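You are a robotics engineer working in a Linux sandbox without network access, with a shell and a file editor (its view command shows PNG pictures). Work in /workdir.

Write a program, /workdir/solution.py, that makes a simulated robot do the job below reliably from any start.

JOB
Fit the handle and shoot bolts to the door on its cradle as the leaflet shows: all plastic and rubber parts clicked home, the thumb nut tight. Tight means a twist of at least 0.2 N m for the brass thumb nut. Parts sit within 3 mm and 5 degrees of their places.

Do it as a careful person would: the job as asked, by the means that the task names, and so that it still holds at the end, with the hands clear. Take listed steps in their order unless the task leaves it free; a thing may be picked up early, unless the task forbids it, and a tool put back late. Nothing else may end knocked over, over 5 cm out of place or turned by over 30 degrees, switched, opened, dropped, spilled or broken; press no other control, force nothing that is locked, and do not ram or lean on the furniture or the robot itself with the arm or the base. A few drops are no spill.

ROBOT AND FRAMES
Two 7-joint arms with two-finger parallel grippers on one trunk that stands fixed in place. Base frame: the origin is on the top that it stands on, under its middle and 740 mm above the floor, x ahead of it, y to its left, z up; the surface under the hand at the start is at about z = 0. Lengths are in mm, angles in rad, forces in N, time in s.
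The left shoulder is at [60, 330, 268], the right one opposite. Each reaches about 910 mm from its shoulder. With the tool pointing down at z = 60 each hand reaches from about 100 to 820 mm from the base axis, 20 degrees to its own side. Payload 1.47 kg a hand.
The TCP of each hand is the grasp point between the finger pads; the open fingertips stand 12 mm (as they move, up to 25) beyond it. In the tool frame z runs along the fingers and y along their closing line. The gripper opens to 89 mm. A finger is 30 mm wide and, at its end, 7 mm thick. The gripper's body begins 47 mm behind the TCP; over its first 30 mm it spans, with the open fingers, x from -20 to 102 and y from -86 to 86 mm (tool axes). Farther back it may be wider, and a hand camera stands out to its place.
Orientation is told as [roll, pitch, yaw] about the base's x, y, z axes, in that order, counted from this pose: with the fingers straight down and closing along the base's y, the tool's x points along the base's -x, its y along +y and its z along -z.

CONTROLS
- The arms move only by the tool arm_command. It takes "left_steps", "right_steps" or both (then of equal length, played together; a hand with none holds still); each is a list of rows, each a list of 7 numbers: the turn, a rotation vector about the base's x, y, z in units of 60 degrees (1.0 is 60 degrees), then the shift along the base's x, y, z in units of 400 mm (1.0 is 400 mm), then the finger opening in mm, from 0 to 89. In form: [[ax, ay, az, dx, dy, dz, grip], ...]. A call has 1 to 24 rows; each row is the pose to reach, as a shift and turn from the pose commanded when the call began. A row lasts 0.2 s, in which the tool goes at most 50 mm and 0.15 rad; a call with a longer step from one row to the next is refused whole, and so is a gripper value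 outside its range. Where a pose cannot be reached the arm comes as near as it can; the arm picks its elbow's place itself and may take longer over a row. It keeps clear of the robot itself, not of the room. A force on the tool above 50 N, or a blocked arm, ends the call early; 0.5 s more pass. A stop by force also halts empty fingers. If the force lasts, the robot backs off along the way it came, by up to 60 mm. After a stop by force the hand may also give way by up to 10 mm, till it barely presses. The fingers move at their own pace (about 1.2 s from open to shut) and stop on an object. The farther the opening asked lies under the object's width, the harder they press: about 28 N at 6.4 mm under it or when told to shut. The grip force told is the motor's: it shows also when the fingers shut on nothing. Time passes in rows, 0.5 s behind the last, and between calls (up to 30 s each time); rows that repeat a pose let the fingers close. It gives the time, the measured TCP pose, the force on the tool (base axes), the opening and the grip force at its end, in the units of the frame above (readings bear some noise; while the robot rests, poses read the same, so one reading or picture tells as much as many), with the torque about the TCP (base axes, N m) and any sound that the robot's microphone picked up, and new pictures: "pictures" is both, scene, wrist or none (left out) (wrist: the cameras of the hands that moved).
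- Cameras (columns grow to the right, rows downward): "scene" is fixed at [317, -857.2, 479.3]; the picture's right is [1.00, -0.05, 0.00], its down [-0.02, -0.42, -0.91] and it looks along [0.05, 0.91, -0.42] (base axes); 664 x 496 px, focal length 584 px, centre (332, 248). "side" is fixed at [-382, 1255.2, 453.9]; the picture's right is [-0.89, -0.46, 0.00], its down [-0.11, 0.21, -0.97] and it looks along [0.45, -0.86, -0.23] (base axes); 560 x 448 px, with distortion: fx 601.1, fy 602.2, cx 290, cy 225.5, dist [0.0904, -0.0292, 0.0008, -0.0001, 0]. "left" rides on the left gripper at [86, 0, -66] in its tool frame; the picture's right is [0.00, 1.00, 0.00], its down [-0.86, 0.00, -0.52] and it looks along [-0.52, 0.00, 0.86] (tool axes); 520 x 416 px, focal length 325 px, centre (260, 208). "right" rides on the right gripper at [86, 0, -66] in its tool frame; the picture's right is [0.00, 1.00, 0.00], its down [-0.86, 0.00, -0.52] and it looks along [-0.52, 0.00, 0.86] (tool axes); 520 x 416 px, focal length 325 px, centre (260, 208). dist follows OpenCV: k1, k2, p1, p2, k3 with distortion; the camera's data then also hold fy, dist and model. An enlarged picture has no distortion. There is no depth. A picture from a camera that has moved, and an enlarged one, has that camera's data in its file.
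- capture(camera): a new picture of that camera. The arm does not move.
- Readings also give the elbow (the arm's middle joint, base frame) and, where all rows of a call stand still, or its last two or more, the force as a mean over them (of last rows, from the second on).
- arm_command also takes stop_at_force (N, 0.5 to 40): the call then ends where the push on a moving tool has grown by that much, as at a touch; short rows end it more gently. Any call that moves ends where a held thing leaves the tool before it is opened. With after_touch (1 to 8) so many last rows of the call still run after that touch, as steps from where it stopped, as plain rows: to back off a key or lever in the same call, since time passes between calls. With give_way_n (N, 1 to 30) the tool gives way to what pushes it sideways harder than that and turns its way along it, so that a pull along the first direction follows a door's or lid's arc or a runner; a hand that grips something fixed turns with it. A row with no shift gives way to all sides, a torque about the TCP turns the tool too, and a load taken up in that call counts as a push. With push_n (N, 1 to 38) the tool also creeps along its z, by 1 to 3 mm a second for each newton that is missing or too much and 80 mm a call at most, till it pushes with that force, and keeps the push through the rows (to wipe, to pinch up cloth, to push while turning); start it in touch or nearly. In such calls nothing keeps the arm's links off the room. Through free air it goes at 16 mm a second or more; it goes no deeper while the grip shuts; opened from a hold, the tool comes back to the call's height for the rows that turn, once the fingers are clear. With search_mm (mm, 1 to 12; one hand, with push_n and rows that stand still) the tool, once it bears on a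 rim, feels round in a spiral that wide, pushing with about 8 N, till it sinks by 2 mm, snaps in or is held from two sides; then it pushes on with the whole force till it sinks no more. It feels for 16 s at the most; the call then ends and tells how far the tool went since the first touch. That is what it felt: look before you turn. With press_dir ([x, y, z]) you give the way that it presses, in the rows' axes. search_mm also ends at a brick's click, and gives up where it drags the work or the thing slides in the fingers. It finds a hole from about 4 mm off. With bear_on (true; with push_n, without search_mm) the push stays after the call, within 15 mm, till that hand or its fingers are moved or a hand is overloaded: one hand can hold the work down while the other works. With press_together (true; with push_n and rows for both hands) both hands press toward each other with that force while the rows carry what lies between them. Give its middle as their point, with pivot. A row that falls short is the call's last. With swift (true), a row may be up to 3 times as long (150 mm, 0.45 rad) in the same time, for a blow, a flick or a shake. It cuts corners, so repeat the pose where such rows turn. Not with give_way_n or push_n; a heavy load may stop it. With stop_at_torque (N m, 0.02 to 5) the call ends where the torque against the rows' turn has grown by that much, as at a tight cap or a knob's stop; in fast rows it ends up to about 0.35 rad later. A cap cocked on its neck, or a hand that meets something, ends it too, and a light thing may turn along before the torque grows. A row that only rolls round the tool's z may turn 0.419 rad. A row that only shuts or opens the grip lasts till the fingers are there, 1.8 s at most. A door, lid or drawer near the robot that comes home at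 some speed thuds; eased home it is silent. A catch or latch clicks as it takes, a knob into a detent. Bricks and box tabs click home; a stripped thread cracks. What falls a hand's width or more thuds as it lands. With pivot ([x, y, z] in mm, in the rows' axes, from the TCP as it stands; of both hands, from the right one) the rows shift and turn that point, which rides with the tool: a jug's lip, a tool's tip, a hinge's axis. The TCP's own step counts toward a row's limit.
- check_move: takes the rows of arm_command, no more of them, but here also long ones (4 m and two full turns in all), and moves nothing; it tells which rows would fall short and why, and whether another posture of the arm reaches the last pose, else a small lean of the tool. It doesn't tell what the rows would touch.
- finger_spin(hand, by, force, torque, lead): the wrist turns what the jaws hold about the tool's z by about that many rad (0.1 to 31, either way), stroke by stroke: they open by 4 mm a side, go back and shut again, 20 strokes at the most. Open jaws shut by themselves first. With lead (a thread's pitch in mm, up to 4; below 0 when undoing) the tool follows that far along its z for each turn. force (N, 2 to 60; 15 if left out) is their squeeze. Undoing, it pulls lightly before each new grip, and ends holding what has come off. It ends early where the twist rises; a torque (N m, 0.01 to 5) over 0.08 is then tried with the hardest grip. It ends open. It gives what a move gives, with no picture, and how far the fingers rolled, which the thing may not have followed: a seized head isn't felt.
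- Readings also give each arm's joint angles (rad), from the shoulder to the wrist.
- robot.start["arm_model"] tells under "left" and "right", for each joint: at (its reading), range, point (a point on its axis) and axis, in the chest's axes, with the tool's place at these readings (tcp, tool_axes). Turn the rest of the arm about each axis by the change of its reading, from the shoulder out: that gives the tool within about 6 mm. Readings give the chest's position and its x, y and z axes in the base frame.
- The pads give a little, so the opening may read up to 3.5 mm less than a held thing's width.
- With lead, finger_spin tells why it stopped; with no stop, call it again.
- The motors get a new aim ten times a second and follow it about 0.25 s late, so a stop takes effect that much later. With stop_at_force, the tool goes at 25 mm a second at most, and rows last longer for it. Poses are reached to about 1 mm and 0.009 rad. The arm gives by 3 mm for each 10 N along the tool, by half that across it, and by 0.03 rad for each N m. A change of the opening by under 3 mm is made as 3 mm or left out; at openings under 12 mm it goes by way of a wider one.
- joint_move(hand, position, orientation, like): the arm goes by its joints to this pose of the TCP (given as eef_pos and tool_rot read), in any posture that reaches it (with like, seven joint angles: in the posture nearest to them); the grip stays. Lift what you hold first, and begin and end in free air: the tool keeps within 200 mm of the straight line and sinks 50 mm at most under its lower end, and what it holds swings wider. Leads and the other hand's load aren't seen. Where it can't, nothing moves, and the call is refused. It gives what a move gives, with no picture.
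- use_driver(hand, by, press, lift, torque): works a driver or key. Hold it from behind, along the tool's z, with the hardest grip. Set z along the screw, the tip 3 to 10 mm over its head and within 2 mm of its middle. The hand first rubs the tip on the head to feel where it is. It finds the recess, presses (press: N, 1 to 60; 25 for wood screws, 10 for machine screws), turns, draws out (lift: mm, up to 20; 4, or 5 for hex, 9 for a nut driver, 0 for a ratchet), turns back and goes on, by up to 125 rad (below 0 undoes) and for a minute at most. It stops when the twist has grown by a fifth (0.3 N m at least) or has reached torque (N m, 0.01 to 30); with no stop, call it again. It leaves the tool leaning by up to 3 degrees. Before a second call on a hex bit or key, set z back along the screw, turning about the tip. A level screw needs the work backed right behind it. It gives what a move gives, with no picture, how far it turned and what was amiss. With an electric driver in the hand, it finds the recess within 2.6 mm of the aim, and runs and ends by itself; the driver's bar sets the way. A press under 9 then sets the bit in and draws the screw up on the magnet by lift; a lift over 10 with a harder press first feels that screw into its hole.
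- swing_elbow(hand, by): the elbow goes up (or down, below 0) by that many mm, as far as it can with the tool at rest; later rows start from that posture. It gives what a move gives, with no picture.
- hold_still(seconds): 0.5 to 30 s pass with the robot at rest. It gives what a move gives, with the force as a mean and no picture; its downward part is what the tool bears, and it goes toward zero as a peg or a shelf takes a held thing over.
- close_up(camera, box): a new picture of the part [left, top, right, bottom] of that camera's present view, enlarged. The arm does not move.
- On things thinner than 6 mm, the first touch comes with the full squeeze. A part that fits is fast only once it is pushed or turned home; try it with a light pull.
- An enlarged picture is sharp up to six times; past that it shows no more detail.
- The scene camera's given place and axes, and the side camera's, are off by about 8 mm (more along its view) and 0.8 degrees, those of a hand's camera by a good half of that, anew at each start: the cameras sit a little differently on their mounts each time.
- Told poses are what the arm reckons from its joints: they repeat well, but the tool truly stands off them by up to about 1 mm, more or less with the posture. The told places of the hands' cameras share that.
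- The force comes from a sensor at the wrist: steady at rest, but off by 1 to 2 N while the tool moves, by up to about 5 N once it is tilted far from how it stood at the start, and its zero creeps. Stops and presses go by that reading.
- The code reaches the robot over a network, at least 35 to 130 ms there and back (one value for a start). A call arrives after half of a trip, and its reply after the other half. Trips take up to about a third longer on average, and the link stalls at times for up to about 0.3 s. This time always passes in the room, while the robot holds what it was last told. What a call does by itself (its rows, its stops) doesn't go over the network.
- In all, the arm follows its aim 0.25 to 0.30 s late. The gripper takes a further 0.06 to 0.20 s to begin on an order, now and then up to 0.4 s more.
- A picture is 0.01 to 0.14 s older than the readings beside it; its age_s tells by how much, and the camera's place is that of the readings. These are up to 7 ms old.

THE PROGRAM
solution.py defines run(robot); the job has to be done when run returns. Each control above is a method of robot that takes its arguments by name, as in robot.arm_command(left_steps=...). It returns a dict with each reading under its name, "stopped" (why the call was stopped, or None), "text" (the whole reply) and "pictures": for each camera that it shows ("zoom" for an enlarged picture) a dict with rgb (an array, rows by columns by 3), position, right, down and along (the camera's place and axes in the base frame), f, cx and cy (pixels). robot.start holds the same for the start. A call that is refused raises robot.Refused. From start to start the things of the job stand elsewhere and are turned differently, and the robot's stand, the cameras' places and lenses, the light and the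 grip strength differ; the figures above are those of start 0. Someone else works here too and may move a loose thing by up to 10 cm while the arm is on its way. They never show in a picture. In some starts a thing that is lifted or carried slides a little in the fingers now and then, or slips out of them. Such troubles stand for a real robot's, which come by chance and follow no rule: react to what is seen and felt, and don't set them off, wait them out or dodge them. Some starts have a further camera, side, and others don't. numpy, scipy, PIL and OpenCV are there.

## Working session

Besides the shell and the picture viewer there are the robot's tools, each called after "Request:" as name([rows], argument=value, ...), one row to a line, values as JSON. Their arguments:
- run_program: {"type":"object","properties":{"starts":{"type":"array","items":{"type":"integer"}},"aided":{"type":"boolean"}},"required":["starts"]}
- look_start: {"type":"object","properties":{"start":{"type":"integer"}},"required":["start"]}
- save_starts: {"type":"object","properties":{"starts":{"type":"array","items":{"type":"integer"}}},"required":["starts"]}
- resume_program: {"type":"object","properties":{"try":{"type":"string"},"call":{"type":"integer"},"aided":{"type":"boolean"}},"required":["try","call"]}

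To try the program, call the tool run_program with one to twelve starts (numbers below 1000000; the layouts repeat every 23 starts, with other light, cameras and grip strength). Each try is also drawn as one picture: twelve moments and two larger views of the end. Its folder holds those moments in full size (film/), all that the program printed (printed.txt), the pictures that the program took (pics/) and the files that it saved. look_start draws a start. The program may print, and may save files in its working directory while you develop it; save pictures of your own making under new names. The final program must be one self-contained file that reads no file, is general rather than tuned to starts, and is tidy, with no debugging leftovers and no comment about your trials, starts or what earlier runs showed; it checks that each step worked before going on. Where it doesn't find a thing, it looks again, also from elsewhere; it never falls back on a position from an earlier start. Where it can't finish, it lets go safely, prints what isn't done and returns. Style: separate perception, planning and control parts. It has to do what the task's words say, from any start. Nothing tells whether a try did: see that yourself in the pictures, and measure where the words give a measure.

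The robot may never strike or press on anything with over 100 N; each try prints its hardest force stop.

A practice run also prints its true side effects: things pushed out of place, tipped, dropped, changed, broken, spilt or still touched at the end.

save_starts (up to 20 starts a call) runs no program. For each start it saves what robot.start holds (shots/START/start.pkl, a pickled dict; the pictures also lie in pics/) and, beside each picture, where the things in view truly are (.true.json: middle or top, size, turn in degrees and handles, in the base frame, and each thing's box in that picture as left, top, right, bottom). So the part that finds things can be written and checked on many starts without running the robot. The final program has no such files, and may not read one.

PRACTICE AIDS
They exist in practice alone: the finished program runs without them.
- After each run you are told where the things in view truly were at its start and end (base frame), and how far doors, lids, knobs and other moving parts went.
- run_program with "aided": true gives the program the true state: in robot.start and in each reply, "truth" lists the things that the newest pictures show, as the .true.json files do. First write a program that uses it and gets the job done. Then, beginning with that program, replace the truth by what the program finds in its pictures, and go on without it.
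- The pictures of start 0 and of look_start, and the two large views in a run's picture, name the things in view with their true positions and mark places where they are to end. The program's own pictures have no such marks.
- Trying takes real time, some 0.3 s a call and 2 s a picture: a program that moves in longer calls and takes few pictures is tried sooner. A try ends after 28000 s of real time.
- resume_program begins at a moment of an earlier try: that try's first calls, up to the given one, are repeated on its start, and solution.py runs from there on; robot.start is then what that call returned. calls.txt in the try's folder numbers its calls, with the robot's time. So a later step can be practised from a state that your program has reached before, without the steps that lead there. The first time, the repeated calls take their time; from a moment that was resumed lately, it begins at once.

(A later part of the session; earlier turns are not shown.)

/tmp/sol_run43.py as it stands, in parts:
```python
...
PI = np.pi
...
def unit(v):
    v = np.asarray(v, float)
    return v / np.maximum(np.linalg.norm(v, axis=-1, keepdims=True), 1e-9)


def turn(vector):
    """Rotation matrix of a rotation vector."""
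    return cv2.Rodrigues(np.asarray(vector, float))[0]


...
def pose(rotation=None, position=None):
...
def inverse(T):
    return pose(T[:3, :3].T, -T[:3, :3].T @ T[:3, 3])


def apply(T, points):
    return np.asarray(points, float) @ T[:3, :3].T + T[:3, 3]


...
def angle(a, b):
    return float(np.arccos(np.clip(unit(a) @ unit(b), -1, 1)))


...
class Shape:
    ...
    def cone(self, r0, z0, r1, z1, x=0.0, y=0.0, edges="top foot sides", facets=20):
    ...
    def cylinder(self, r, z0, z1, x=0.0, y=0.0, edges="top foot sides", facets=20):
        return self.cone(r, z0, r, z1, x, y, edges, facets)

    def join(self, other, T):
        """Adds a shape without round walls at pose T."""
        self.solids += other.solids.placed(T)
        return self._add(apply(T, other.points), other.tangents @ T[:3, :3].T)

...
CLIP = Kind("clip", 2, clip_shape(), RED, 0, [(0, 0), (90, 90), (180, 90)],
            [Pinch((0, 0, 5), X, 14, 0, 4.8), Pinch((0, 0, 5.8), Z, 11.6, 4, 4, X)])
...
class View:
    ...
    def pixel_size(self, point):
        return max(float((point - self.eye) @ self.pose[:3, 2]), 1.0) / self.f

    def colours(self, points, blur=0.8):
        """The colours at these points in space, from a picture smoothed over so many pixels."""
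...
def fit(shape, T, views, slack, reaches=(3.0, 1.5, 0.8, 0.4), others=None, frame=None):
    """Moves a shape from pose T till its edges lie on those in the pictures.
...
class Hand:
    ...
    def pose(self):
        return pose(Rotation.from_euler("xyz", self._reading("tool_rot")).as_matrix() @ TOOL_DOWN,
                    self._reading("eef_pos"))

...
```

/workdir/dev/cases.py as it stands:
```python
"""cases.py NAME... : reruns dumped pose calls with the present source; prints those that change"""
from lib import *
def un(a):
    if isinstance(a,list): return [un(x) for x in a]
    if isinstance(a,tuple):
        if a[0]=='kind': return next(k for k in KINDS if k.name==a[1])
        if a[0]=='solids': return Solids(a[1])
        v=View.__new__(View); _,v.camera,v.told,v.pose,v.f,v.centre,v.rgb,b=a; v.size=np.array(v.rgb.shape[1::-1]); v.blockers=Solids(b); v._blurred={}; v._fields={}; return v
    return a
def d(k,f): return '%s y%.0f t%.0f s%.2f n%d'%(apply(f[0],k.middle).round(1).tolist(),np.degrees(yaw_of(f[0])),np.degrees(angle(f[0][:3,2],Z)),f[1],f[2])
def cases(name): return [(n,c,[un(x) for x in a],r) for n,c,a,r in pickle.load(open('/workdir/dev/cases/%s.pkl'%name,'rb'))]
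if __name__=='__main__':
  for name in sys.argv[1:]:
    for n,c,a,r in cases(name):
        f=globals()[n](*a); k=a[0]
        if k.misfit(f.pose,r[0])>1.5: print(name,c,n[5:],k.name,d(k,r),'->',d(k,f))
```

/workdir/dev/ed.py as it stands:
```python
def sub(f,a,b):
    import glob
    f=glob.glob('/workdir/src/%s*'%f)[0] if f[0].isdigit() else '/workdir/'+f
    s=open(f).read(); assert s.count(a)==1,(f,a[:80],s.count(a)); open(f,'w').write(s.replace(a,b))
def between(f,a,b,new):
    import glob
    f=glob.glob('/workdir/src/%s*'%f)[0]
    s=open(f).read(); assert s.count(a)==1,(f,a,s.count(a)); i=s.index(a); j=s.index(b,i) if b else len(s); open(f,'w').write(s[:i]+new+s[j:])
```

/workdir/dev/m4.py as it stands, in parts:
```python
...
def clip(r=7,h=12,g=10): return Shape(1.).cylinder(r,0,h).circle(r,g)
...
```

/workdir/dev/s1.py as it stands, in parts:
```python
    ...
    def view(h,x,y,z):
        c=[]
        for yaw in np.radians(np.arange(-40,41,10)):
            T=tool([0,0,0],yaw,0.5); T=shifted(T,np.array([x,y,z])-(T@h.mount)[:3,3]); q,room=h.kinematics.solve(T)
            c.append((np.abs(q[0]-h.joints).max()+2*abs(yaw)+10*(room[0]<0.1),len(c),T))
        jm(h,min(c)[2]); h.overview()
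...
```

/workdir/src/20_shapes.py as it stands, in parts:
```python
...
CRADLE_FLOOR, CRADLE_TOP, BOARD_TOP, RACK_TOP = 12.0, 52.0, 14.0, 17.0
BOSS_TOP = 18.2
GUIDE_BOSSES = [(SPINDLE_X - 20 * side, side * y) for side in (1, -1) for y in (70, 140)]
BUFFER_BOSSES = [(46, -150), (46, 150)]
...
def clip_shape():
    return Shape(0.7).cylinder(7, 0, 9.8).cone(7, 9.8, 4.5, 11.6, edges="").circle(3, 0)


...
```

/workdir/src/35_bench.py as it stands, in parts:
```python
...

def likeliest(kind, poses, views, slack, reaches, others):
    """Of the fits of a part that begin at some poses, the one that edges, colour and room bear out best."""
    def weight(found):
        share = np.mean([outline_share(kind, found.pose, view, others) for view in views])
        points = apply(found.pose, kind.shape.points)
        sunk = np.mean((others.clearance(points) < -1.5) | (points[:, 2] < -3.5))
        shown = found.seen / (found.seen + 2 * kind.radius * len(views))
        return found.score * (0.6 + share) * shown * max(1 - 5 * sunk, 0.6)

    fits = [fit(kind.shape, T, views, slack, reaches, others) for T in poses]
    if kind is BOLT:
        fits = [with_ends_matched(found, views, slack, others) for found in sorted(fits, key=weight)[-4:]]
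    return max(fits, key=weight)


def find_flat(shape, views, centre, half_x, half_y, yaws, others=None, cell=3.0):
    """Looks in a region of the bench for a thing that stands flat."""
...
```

View /tmp/a0.png

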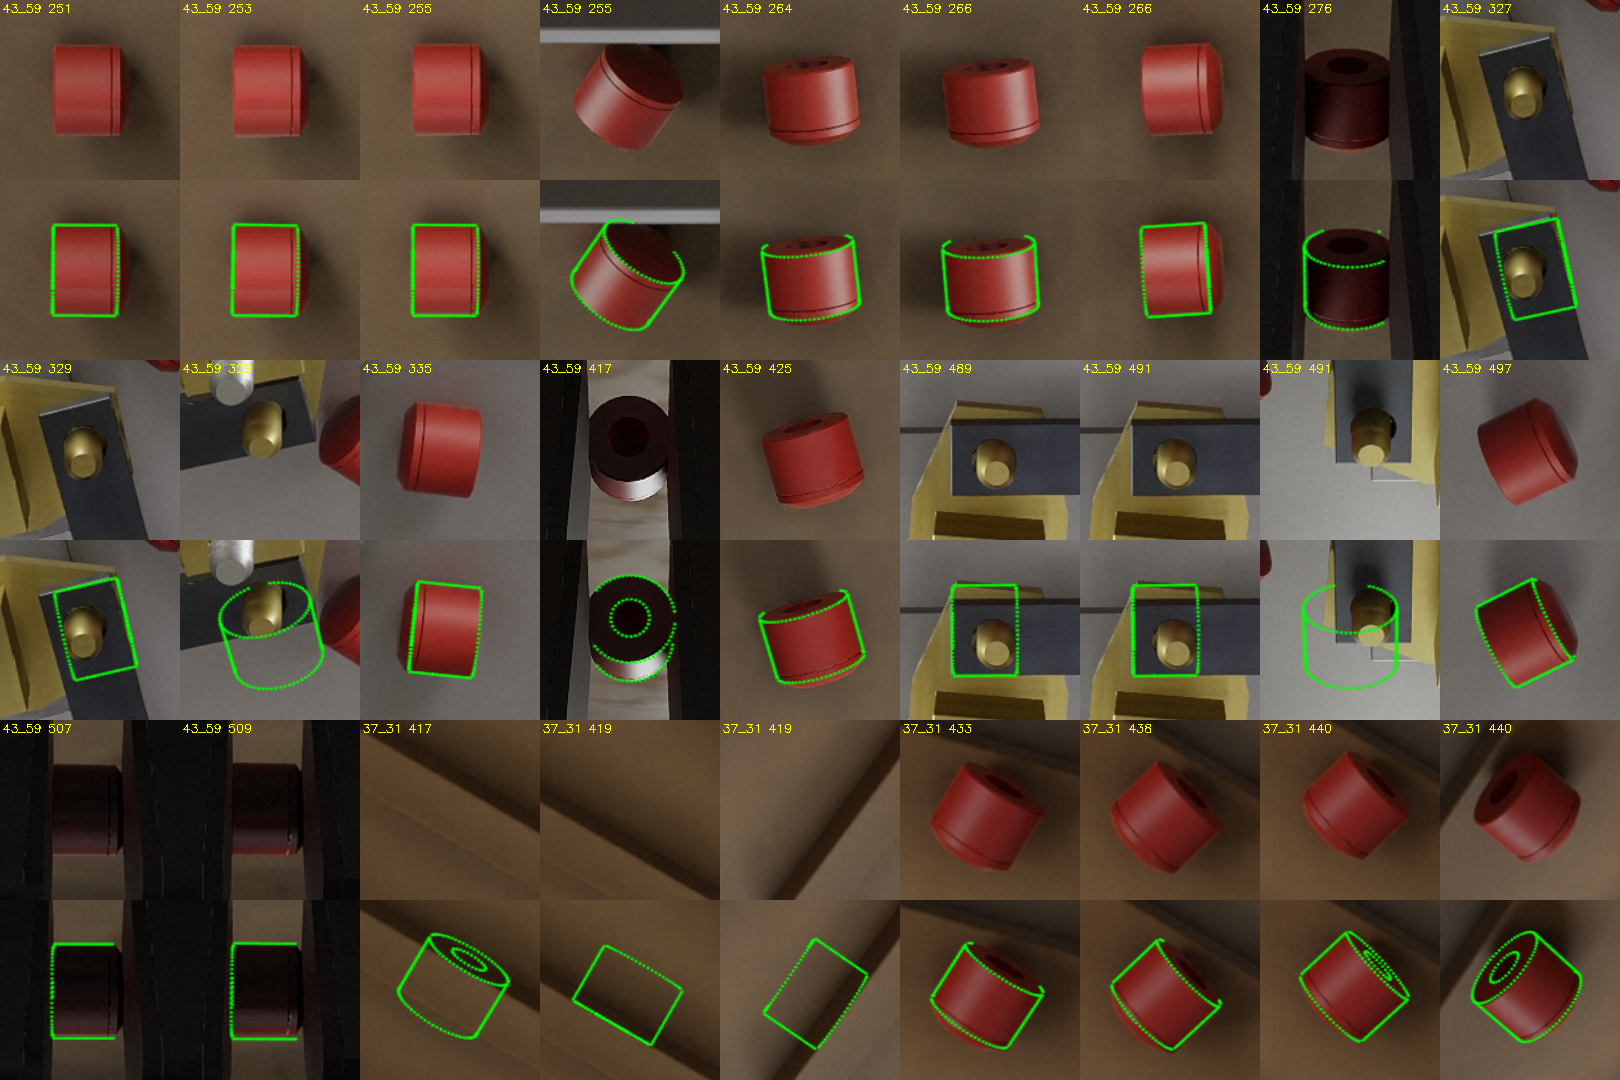

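View /tmp/a2.png

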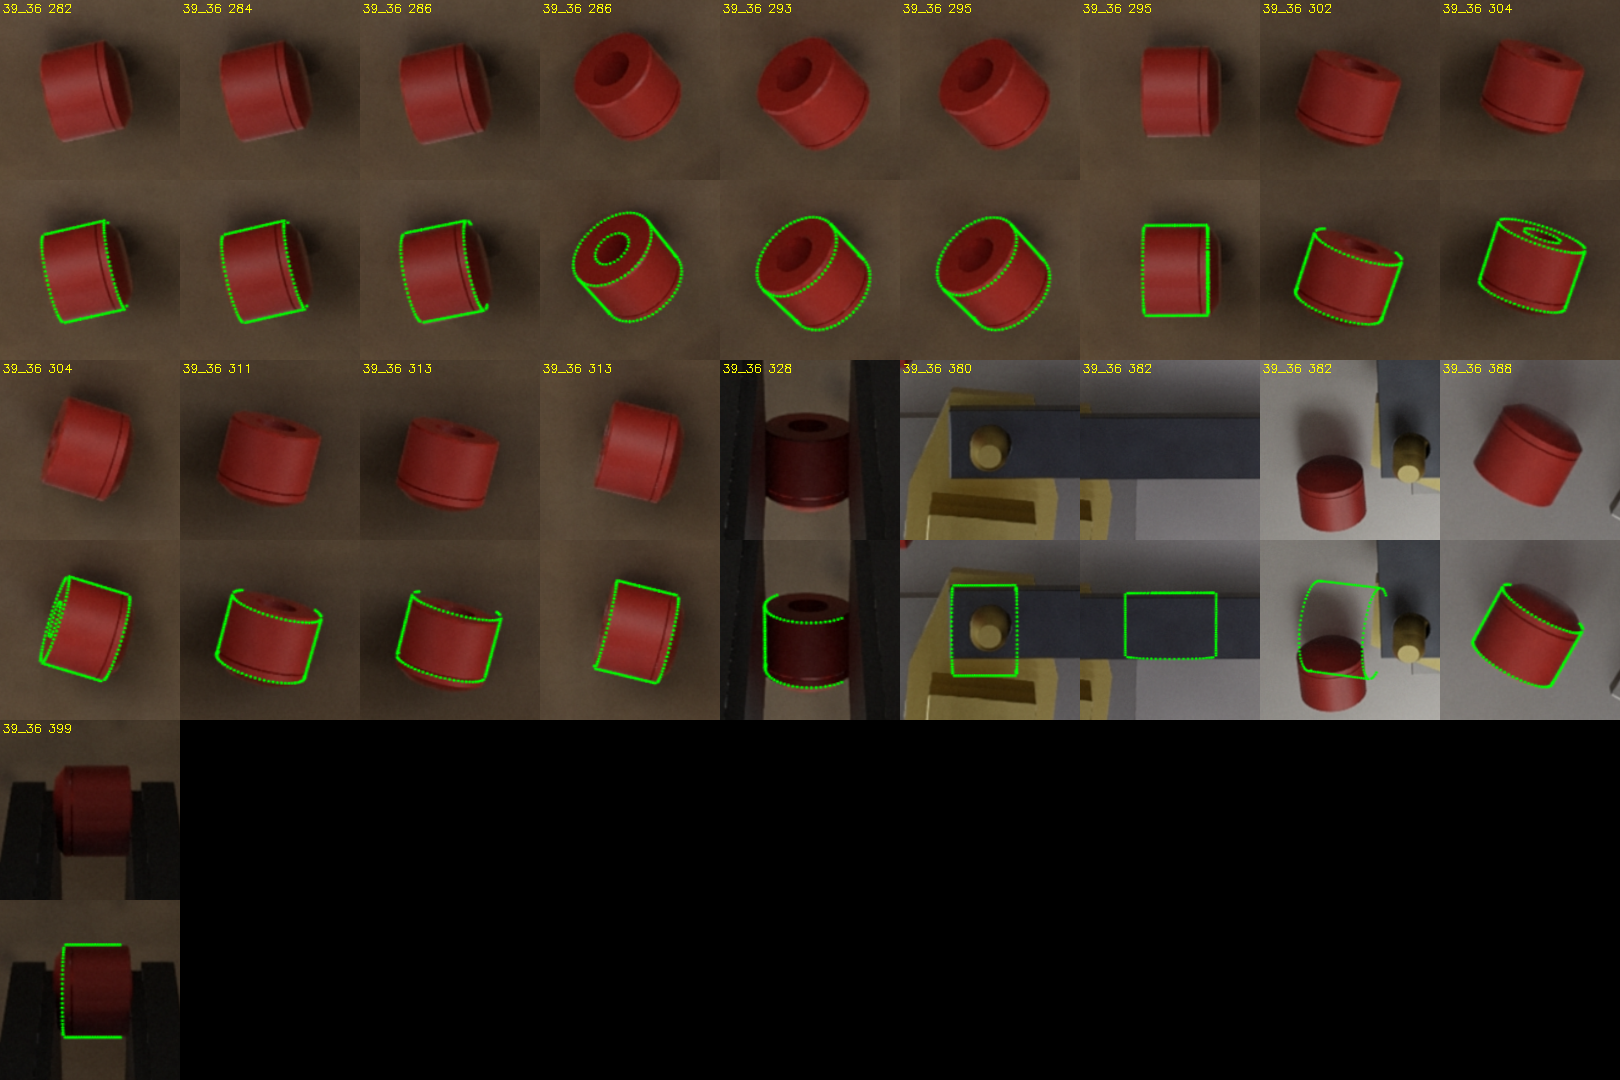

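```bash
cd /workdir/dev && cat > t31.py <<'EOF'
from cases import *
def groove(T,view):
    ring=np.array([turn(a*Z)@X for a in np.arange(0,2*PI,0.12)])
    ring=ring[ring@unit(apply(inverse(T),view.eye))>0.4]
    if not len(ring): return 0,0
    hs=np.arange(7.0,10.0,0.1)
    light=np.log(view.colours(apply(T,7*ring[:,None]+hs[:,None]*Z)).mean(axis=(0,2))+5)
    dep=np.minimum(light[:-8],light[8:])-light[4:-4]
    return dep.max(),hs[4:-4][dep.argmax()]
def hole(T,view):
    if unit(apply(inverse(T),view.eye))[2]>-0.15: return 0
    ring=np.array([turn(a*Z)@X for a in np.arange(0,2*PI,0.4)])
    a,b=(np.log(view.colours(apply(T,r*ring)).mean()+5) for r in (5,1.5))
    return a-b
F=pose(turn(PI*X),9.8*Z)
for name in ('c_43_59','c_37_31','c_39_36'):
    for n,c,a,r in cases(name):
        k=a[0]
        t=np.degrees(angle(r[0][:3,2],Z))
        vs=a[3] if n=="pose_in_hand" else a[2]; vs=vs if isinstance(vs,list) else [vs]
        print(name,c,n[5:],'t%.0f s%.2f'%(t,r[1]),' | '.join('%.2f@%.1f vs %.2f@%.1f  h %.2f vs %.2f'%(*groove(r[0],v),*groove(r[0]@F,v),hole(r[0],v),hole(r[0]@F,v)) for v in vs), 'px %.2f'%vs[0].pixel_size(r[0][:3,3]))
EOF
python t31.py
```

```text
c_43_59 226 from_one t0 s0.86 0.00@0.0 vs 0.00@0.0  h 0.00 vs 0.01 px 0.19
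c_43_59 237 in_hand t0 s0.71 0.03@9.1 vs -0.02@9.0  h 0.00 vs -0.09 px 0.20
c_43_59 251 from_one t90 s0.77 0.29@8.9 vs -0.00@7.8  h 0.00 vs 0.00 px 0.19
c_43_59 253 from_one t91 s0.76 0.22@8.9 vs 0.00@7.4  h 0.00 vs 0.00 px 0.19
c_43_59 255 from_two t91 s0.75 0.25@8.8 vs 0.00@7.6  h 0.00 vs 0.00 | 0.23@8.4 vs 0.00@8.0  h 0.00 vs 0.07 px 0.19
c_43_59 264 from_one t90 s0.75 0.00@7.7 vs 0.23@8.5  h 0.00 vs 0.22 px 0.19
c_43_59 266 from_two t88 s0.73 0.00@7.8 vs 0.21@8.6  h 0.00 vs 0.23 | 0.00@8.6 vs 0.19@8.6  h 0.00 vs 0.00 px 0.19
c_43_59 276 in_hand t92 s0.82 -0.00@8.2 vs 0.07@9.0  h 0.00 vs 0.88 px 0.20
c_43_59 294 in_hand t0 s0.80 -0.05@7.4 vs 0.11@9.2  h 0.00 vs 0.00 px 0.21
c_43_59 311 in_hand t0 s0.65 -0.02@7.4 vs 0.08@9.1  h 0.00 vs 0.00 px 0.21
c_43_59 327 from_one t89 s0.60 -0.05@9.5 vs -0.01@7.9  h 0.00 vs 0.00 px 0.19
c_43_59 329 from_two t88 s0.43 -0.06@7.4 vs -0.01@8.7  h 0.00 vs 0.00 | -0.02@7.4 vs -0.00@8.8  h 0.00 vs -0.59 px 0.19
c_43_59 335 from_one t90 s0.81 0.00@8.6 vs 0.22@8.6  h 0.00 vs 0.00 px 0.19
c_43_59 349 in_hand t0 s0.62 0.00@0.0 vs 0.00@0.0  h 0.00 vs 1.03 px 0.20
c_43_59 366 in_hand t0 s0.86 0.00@0.0 vs 0.00@0.0  h 0.00 vs 0.98 px 0.20
c_43_59 383 in_hand t0 s0.89 0.00@0.0 vs 0.00@0.0  h 0.00 vs 0.89 px 0.20
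c_43_59 404 from_one t180 s0.84 0.00@0.0 vs 0.00@0.0  h 1.09 vs 0.00 px 0.19
c_43_59 406 from_two t180 s0.83 0.00@0.0 vs 0.00@0.0  h 1.09 vs 0.00 | 0.05@8.6 vs 0.00@8.7  h 1.79 vs 0.00 px 0.19
c_43_59 417 in_hand t90 s0.57 0.00@0.0 vs 0.00@0.0  h 0.70 vs 0.00 px 0.19
c_43_59 425 from_one t90 s0.81 0.00@9.0 vs 0.10@8.8  h 0.00 vs 0.34 px 0.19
c_43_59 439 in_hand t0 s0.79 0.03@8.6 vs -0.04@7.4  h 0.00 vs 1.57 px 0.20
c_43_59 456 in_hand t0 s0.82 0.02@9.0 vs 0.00@7.6  h 0.00 vs 1.47 px 0.20
c_43_59 473 in_hand t0 s0.83 0.01@7.6 vs 0.04@8.6  h 0.00 vs 1.36 px 0.20
c_43_59 489 from_one t90 s0.70 0.03@9.2 vs 0.01@9.0  h 0.00 vs 0.00 px 0.19
c_43_59 491 from_two t91 s0.45 0.03@9.1 vs 0.00@9.0  h 0.00 vs 0.00 | -0.01@8.5 vs 0.00@7.9  h 0.00 vs 0.29 px 0.19
c_43_59 497 from_one t90 s0.79 0.24@8.5 vs 0.00@8.9  h 0.00 vs 0.00 px 0.19
c_43_59 507 in_hand t90 s0.80 0.27@8.4 vs 0.00@7.4  h 0.00 vs 0.00 px 0.19
c_43_59 509 in_hand t90 s0.65 0.03@8.4 vs 0.03@9.5  h 0.00 vs 0.00 px 0.19
c_43_59 528 in_hand t1 s0.68 0.02@9.0 vs -0.04@8.9  h 0.00 vs -0.10 px 0.20
c_37_31 71 from_one t0 s0.88 0.00@0.0 vs 0.00@0.0  h 0.00 vs 0.03 px 0.19
c_37_31 81 in_hand t0 s0.61 0.00@0.0 vs 0.00@0.0  h 0.00 vs 0.15 px 0.20
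c_37_31 88 from_one t0 s0.87 0.00@0.0 vs 0.00@0.0  h 0.00 vs 0.03 px 0.19
c_37_31 99 in_hand t0 s0.70 -0.00@7.6 vs 0.00@8.0  h 0.00 vs -0.09 px 0.20
c_37_31 417 from_one t90 s0.16 0.01@9.3 vs -0.00@8.1  h 0.09 vs 0.00 px 0.19
c_37_31 419 from_two t106 s0.35 -0.02@9.1 vs 0.03@8.0  h 0.00 vs 0.00 | -0.02@7.4 vs 0.03@7.6  h 0.00 vs 0.00 px 0.18
c_37_31 425 from_one t0 s0.86 0.00@0.0 vs 0.00@0.0  h 0.00 vs 0.03 px 0.19
c_37_31 427 from_two t7 s0.70 0.00@0.0 vs 0.00@0.0  h 0.00 vs 0.03 | -0.00@7.6 vs 0.00@8.6  h 0.00 vs 0.01 px 0.19
c_37_31 433 from_one t90 s0.53 0.00@7.7 vs 0.11@9.0  h 0.00 vs 0.55 px 0.19
c_37_31 438 from_one t90 s0.53 0.00@8.3 vs 0.11@9.0  h 0.00 vs 0.54 px 0.19
c_37_31 440 from_two t89 s0.65 0.11@8.4 vs 0.00@8.9  h 0.00 vs 0.00 | 0.15@8.8 vs 0.00@8.2  h 0.62 vs 0.00 px 0.18
c_37_31 449 from_one t0 s0.84 0.00@0.0 vs 0.00@0.0  h 0.00 vs 0.04 px 0.19
c_37_31 451 from_two t0 s0.70 0.00@0.0 vs 0.00@0.0  h 0.00 vs 0.04 | 0.08@9.3 vs 0.00@8.8  h 0.00 vs -0.04 px 0.19
c_37_31 457 from_one t0 s0.88 0.00@0.0 vs 0.00@0.0  h 0.00 vs 0.02 px 0.19
c_37_31 459 from_two t0 s0.60 0.00@0.0 vs 0.00@0.0  h 0.00 vs 0.01 | 0.05@9.1 vs 0.01@8.7  h 0.00 vs 0.03 px 0.19
c_37_31 467 from_one t88 s0.77 0.12@8.5 vs 0.00@7.6  h 0.00 vs 0.00 px 0.19
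c_37_31 469 from_two t88 s0.59 0.11@8.5 vs 0.00@7.5  h 0.00 vs 0.00 | 0.01@9.5 vs 0.00@7.7  h 0.00 vs -0.02 px 0.19
c_37_31 477 from_one t88 s0.76 0.10@8.5 vs 0.00@8.2  h 0.00 vs 0.00 px 0.19
c_37_31 479 from_two t88 s0.61 0.09@8.5 vs 0.00@7.4  h 0.00 vs 0.00 | 0.02@9.5 vs 0.00@8.4  h 0.00 vs -0.02 px 0.19
c_37_31 481 from_one t0 s0.88 0.00@0.0 vs 0.00@0.0  h 0.00 vs 0.01 px 0.19
c_37_31 483 from_two t0 s0.66 0.00@0.0 vs 0.00@0.0  h 0.00 vs 0.02 | 0.02@9.1 vs 0.01@8.6  h 0.00 vs 0.03 px 0.19
c_37_31 489 from_one t0 s0.88 0.00@0.0 vs 0.00@0.0  h 0.00 vs 0.00 px 0.19
c_37_31 491 from_two t1 s0.71 0.00@0.0 vs 0.00@0.0  h 0.00 vs 0.03 | 0.05@9.2 vs 0.00@8.6  h 0.00 vs 0.00 px 0.19
c_37_31 497 from_one t88 s0.71 0.06@8.5 vs 0.00@8.2  h 0.00 vs 0.00 px 0.19
c_37_31 499 from_two t91 s0.66 0.06@8.5 vs 0.00@8.2  h 0.00 vs 0.00 | 0.02@9.3 vs 0.00@8.8  h 0.00 vs -0.02 px 0.19
c_37_31 514 from_one t88 s0.78 0.02@8.6 vs 0.00@8.9  h 0.00 vs -0.03 px 0.19
c_37_31 516 from_two t90 s0.73 0.02@8.2 vs 0.00@9.1  h 0.00 vs -0.02 | 0.09@8.7 vs 0.03@9.5  h 0.00 vs 0.00 px 0.19
c_37_31 523 from_one t0 s0.92 0.00@0.0 vs 0.00@0.0  h 0.00 vs 0.04 px 0.19
c_37_31 525 from_two t0 s0.87 0.00@0.0 vs 0.00@0.0  h 0.00 vs 0.04 | 0.16@9.4 vs -0.00@8.8  h 0.00 vs -0.04 px 0.19
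c_37_31 540 in_hand t1 s0.77 0.00@7.4 vs -0.00@7.6  h 0.00 vs -0.05 px 0.20
c_37_31 556 from_one t88 s0.75 0.05@8.8 vs 0.00@7.9  h 0.00 vs 0.00 px 0.19
c_37_31 558 from_two t89 s0.57 0.05@8.7 vs 0.00@8.1  h 0.00 vs 0.00 | 0.02@9.5 vs 0.00@8.9  h 0.00 vs -0.01 px 0.19
c_37_31 567 from_one t89 s0.69 0.17@8.8 vs 0.00@8.5  h 0.65 vs 0.00 px 0.19
c_37_31 569 from_two t86 s0.62 0.15@9.2 vs -0.00@7.8  h 0.60 vs 0.00 | 0.12@8.5 vs 0.00@7.6  h 0.00 vs 0.00 px 0.19
c_37_31 582 from_one t90 s0.45 0.01@9.1 vs 0.00@7.5  h 0.00 vs -0.04 px 0.19
c_37_31 584 from_two t91 s0.62 0.01@9.0 vs -0.00@8.0  h 0.00 vs -0.04 | 0.16@8.5 vs 0.00@8.4  h 0.71 vs 0.00 px 0.18
c_37_31 600 from_one t90 s0.66 0.23@9.3 vs 0.00@7.4  h 0.73 vs 0.00 px 0.20
c_37_31 602 from_two t90 s0.73 0.24@8.7 vs 0.00@7.6  h 0.72 vs 0.00 | 0.06@8.4 vs 0.00@7.4  h 0.00 vs -0.05 px 0.19
c_37_31 612 from_one t90 s0.81 0.27@8.6 vs 0.00@8.0  h 0.00 vs 0.00 px 0.19
c_37_31 614 from_two t90 s0.69 0.26@8.6 vs 0.00@8.0  h 0.00 vs 0.00 | 0.04@9.1 vs 0.00@8.9  h 0.00 vs 0.00 px 0.19
c_37_31 624 in_hand t0 s0.92 0.00@0.0 vs 0.00@0.0  h 0.00 vs -0.18 px 0.20
c_39_36 256 from_one t0 s0.88 0.00@0.0 vs 0.00@0.0  h 0.00 vs 0.03 px 0.19
c_39_36 267 in_hand t0 s0.69 0.03@9.5 vs -0.00@7.4  h 0.00 vs -0.07 px 0.20
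c_39_36 282 from_one t90 s0.80 0.24@8.5 vs 0.00@9.0  h 0.00 vs 0.00 px 0.19
c_39_36 284 from_one t90 s0.77 0.25@8.5 vs 0.00@9.3  h 0.00 vs 0.00 px 0.19
c_39_36 286 from_two t87 s0.70 0.20@8.6 vs 0.01@9.4  h 0.00 vs 0.08 | 0.11@8.6 vs 0.00@7.8  h 0.34 vs 0.00 px 0.19
c_39_36 293 from_one t90 s0.76 0.00@9.5 vs 0.08@8.4  h 0.00 vs 0.34 px 0.20
c_39_36 295 from_two t91 s0.69 0.00@9.2 vs 0.08@8.6  h 0.00 vs 0.30 | 0.00@8.6 vs 0.19@8.5  h 0.00 vs 0.00 px 0.19
c_39_36 302 from_one t90 s0.69 0.00@8.1 vs 0.20@8.5  h 0.00 vs 0.28 px 0.19
c_39_36 304 from_two t87 s0.76 0.20@8.6 vs 0.00@7.8  h 0.26 vs 0.00 | 0.18@8.6 vs 0.00@7.8  h 0.00 vs 0.00 px 0.18
c_39_36 311 from_one t90 s0.68 0.00@8.3 vs 0.20@8.5  h 0.00 vs 0.19 px 0.19
c_39_36 313 from_two t93 s0.73 0.00@7.8 vs 0.20@9.5  h 0.00 vs 0.00 | 0.00@8.8 vs 0.17@8.5  h 0.00 vs 0.00 px 0.19
c_39_36 328 in_hand t90 s0.76 0.00@7.6 vs 0.14@9.1  h 0.00 vs 0.96 px 0.19
c_39_36 346 in_hand t2 s0.77 0.03@8.3 vs -0.02@7.4  h 0.00 vs 0.97 px 0.20
c_39_36 363 in_hand t2 s0.80 0.02@9.0 vs -0.01@8.5  h 0.00 vs 0.83 px 0.20
c_39_36 380 from_one t90 s0.53 0.02@8.3 vs 0.02@7.4  h 0.00 vs 0.00 px 0.18
c_39_36 382 from_two t76 s0.46 0.01@9.0 vs 0.11@9.3  h 0.00 vs 0.00 | -0.04@8.0 vs 0.00@7.8  h 0.00 vs -0.15 px 0.16
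c_39_36 388 from_one t90 s0.85 0.20@8.5 vs 0.00@8.6  h 0.00 vs -0.04 px 0.19
c_39_36 399 in_hand t90 s0.84 0.14@8.5 vs 0.01@9.3  h 0.00 vs 0.00 px 0.19
c_39_36 417 in_hand t0 s0.56 0.14@8.6 vs -0.03@8.3  h 0.00 vs -0.04 px 0.20
```

```bash
cd /workdir/dev && cat > e53.py <<'EOF'
from ed import *
sub('35','''def likeliest(kind,''','''def clip_marks(T, view):
    """How clearly a view shows a clip's dark groove and its hole where a pose has them."""
    def lightness(points):
        return np.log(view.colours(apply(T, points)).mean(axis=(0, 2)) + 5)

    sight, groove, hole = unit(apply(inverse(T), view.eye)), 0.0, 0.0
    ring = np.array([[turn(a * Z) @ X] for a in np.arange(0, 2 * PI, 0.12)])
    facing = ring[ring[:, 0] @ sight > 0.4]
    if len(facing):
        wall = lightness(7 * facing + np.arange(7, 10, 0.1)[:, None] * Z)
        groove = (np.minimum(wall[:-8], wall[8:]) - wall[4:-4]).max()
    if sight[2] < -0.15:
        hole = lightness(ring * [[5], [1.5]]) @ (1, -1)
    return max(groove, 0) + 0.3 * max(hole, 0)


def with_cap_matched(clip, views, slack, others):
    """The fit of a clip that lies on its side, turned end for end if its groove and its hole say so."""
    turned = clip.pose @ pose(turn(PI * X), CLIP_WALL * Z)
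    if abs(turned[2, 2]) > 0.7 or sum(clip_marks(turned, view) - clip_marks(clip.pose, view) for view in views) < 0.05:
        return clip
    return clip._replace(pose=fit(CLIP.shape, turned, views, slack, (1.2, 0.5), others).pose)


def likeliest(kind,''')
sub('35','''    return max(fits, key=weight)


def find_flat''','''    best = max(fits, key=weight)
    return with_cap_matched(best, views, slack, others) if kind is CLIP else best


def find_flat''')
sub('20','BOSS_TOP = 18.2\n','BOSS_TOP, CLIP_WALL = 18.2, 9.8\n')
sub('20','cylinder(7, 0, 9.8).cone(7, 9.8, 4.5','cylinder(7, 0, CLIP_WALL).cone(7, CLIP_WALL, 4.5')
EOF
PYTHONPATH=. python e53.py && python cases.py c_43_59 c_37_31 c_39_36; awk 'length>120' ../src/*.py
```

```text
c_43_59 264 from_one clip [149.6, -193.0, 6.9] y96 t90 s0.75 n125 -> [151.4, -192.8, 7.0] y97 t90 s0.75 n125
c_43_59 266 from_two clip [148.9, -192.9, 8.1] y93 t88 s0.73 n285 -> [151.2, -192.8, 8.0] y96 t87 s0.73 n285
c_43_59 335 from_one clip [298.5, -161.8, 60.9] y-51 t90 s0.81 n154 -> [297.0, -163.0, 60.9] y-52 t90 s0.81 n154
c_43_59 425 from_one clip [436.2, -93.3, 6.9] y-179 t90 s0.81 n123 -> [436.2, -91.5, 6.9] y-179 t89 s0.81 n123
c_43_59 491 from_two clip [282.3, -177.0, 80.9] y-180 t91 s0.45 n301 -> [282.3, -175.1, 81.0] y-180 t89 s0.45 n301
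c_37_31 419 from_two clip [258.1, -92.6, 19.3] y-91 t106 s0.35 n269 -> [256.2, -93.0, 19.3] y-91 t74 s0.35 n269
c_37_31 433 from_one clip [282.7, -108.7, 6.9] y-107 t90 s0.53 n119 -> [281.2, -108.2, 6.9] y-105 t90 s0.53 n119
c_37_31 438 from_one clip [283.3, -108.8, 6.9] y-106 t90 s0.53 n116 -> [281.7, -108.4, 6.9] y-105 t90 s0.53 n116
c_39_36 293 from_one clip [155.1, -230.0, 6.9] y61 t90 s0.76 n154 -> [156.6, -230.7, 6.9] y62 t90 s0.76 n154
c_39_36 295 from_two clip [154.1, -228.5, 8.2] y61 t91 s0.69 n308 -> [155.9, -229.6, 8.2] y63 t86 s0.69 n308
c_39_36 302 from_one clip [151.8, -206.6, 6.9] y71 t90 s0.69 n129 -> [153.5, -207.2, 7.0] y71 t90 s0.69 n129
c_39_36 311 from_one clip [143.0, -193.9, 6.9] y75 t90 s0.68 n129 -> [144.8, -194.4, 7.0] y75 t90 s0.68 n129
c_39_36 313 from_two clip [141.6, -193.6, 8.8] y75 t93 s0.73 n225 -> [143.3, -194.1, 8.9] y75 t87 s0.73 n225
c_39_36 382 from_two clip [286.8, -196.6, 106.5] y90 t76 s0.46 n283 -> [288.5, -196.7, 106.1] y90 t104 s0.46 n283
```

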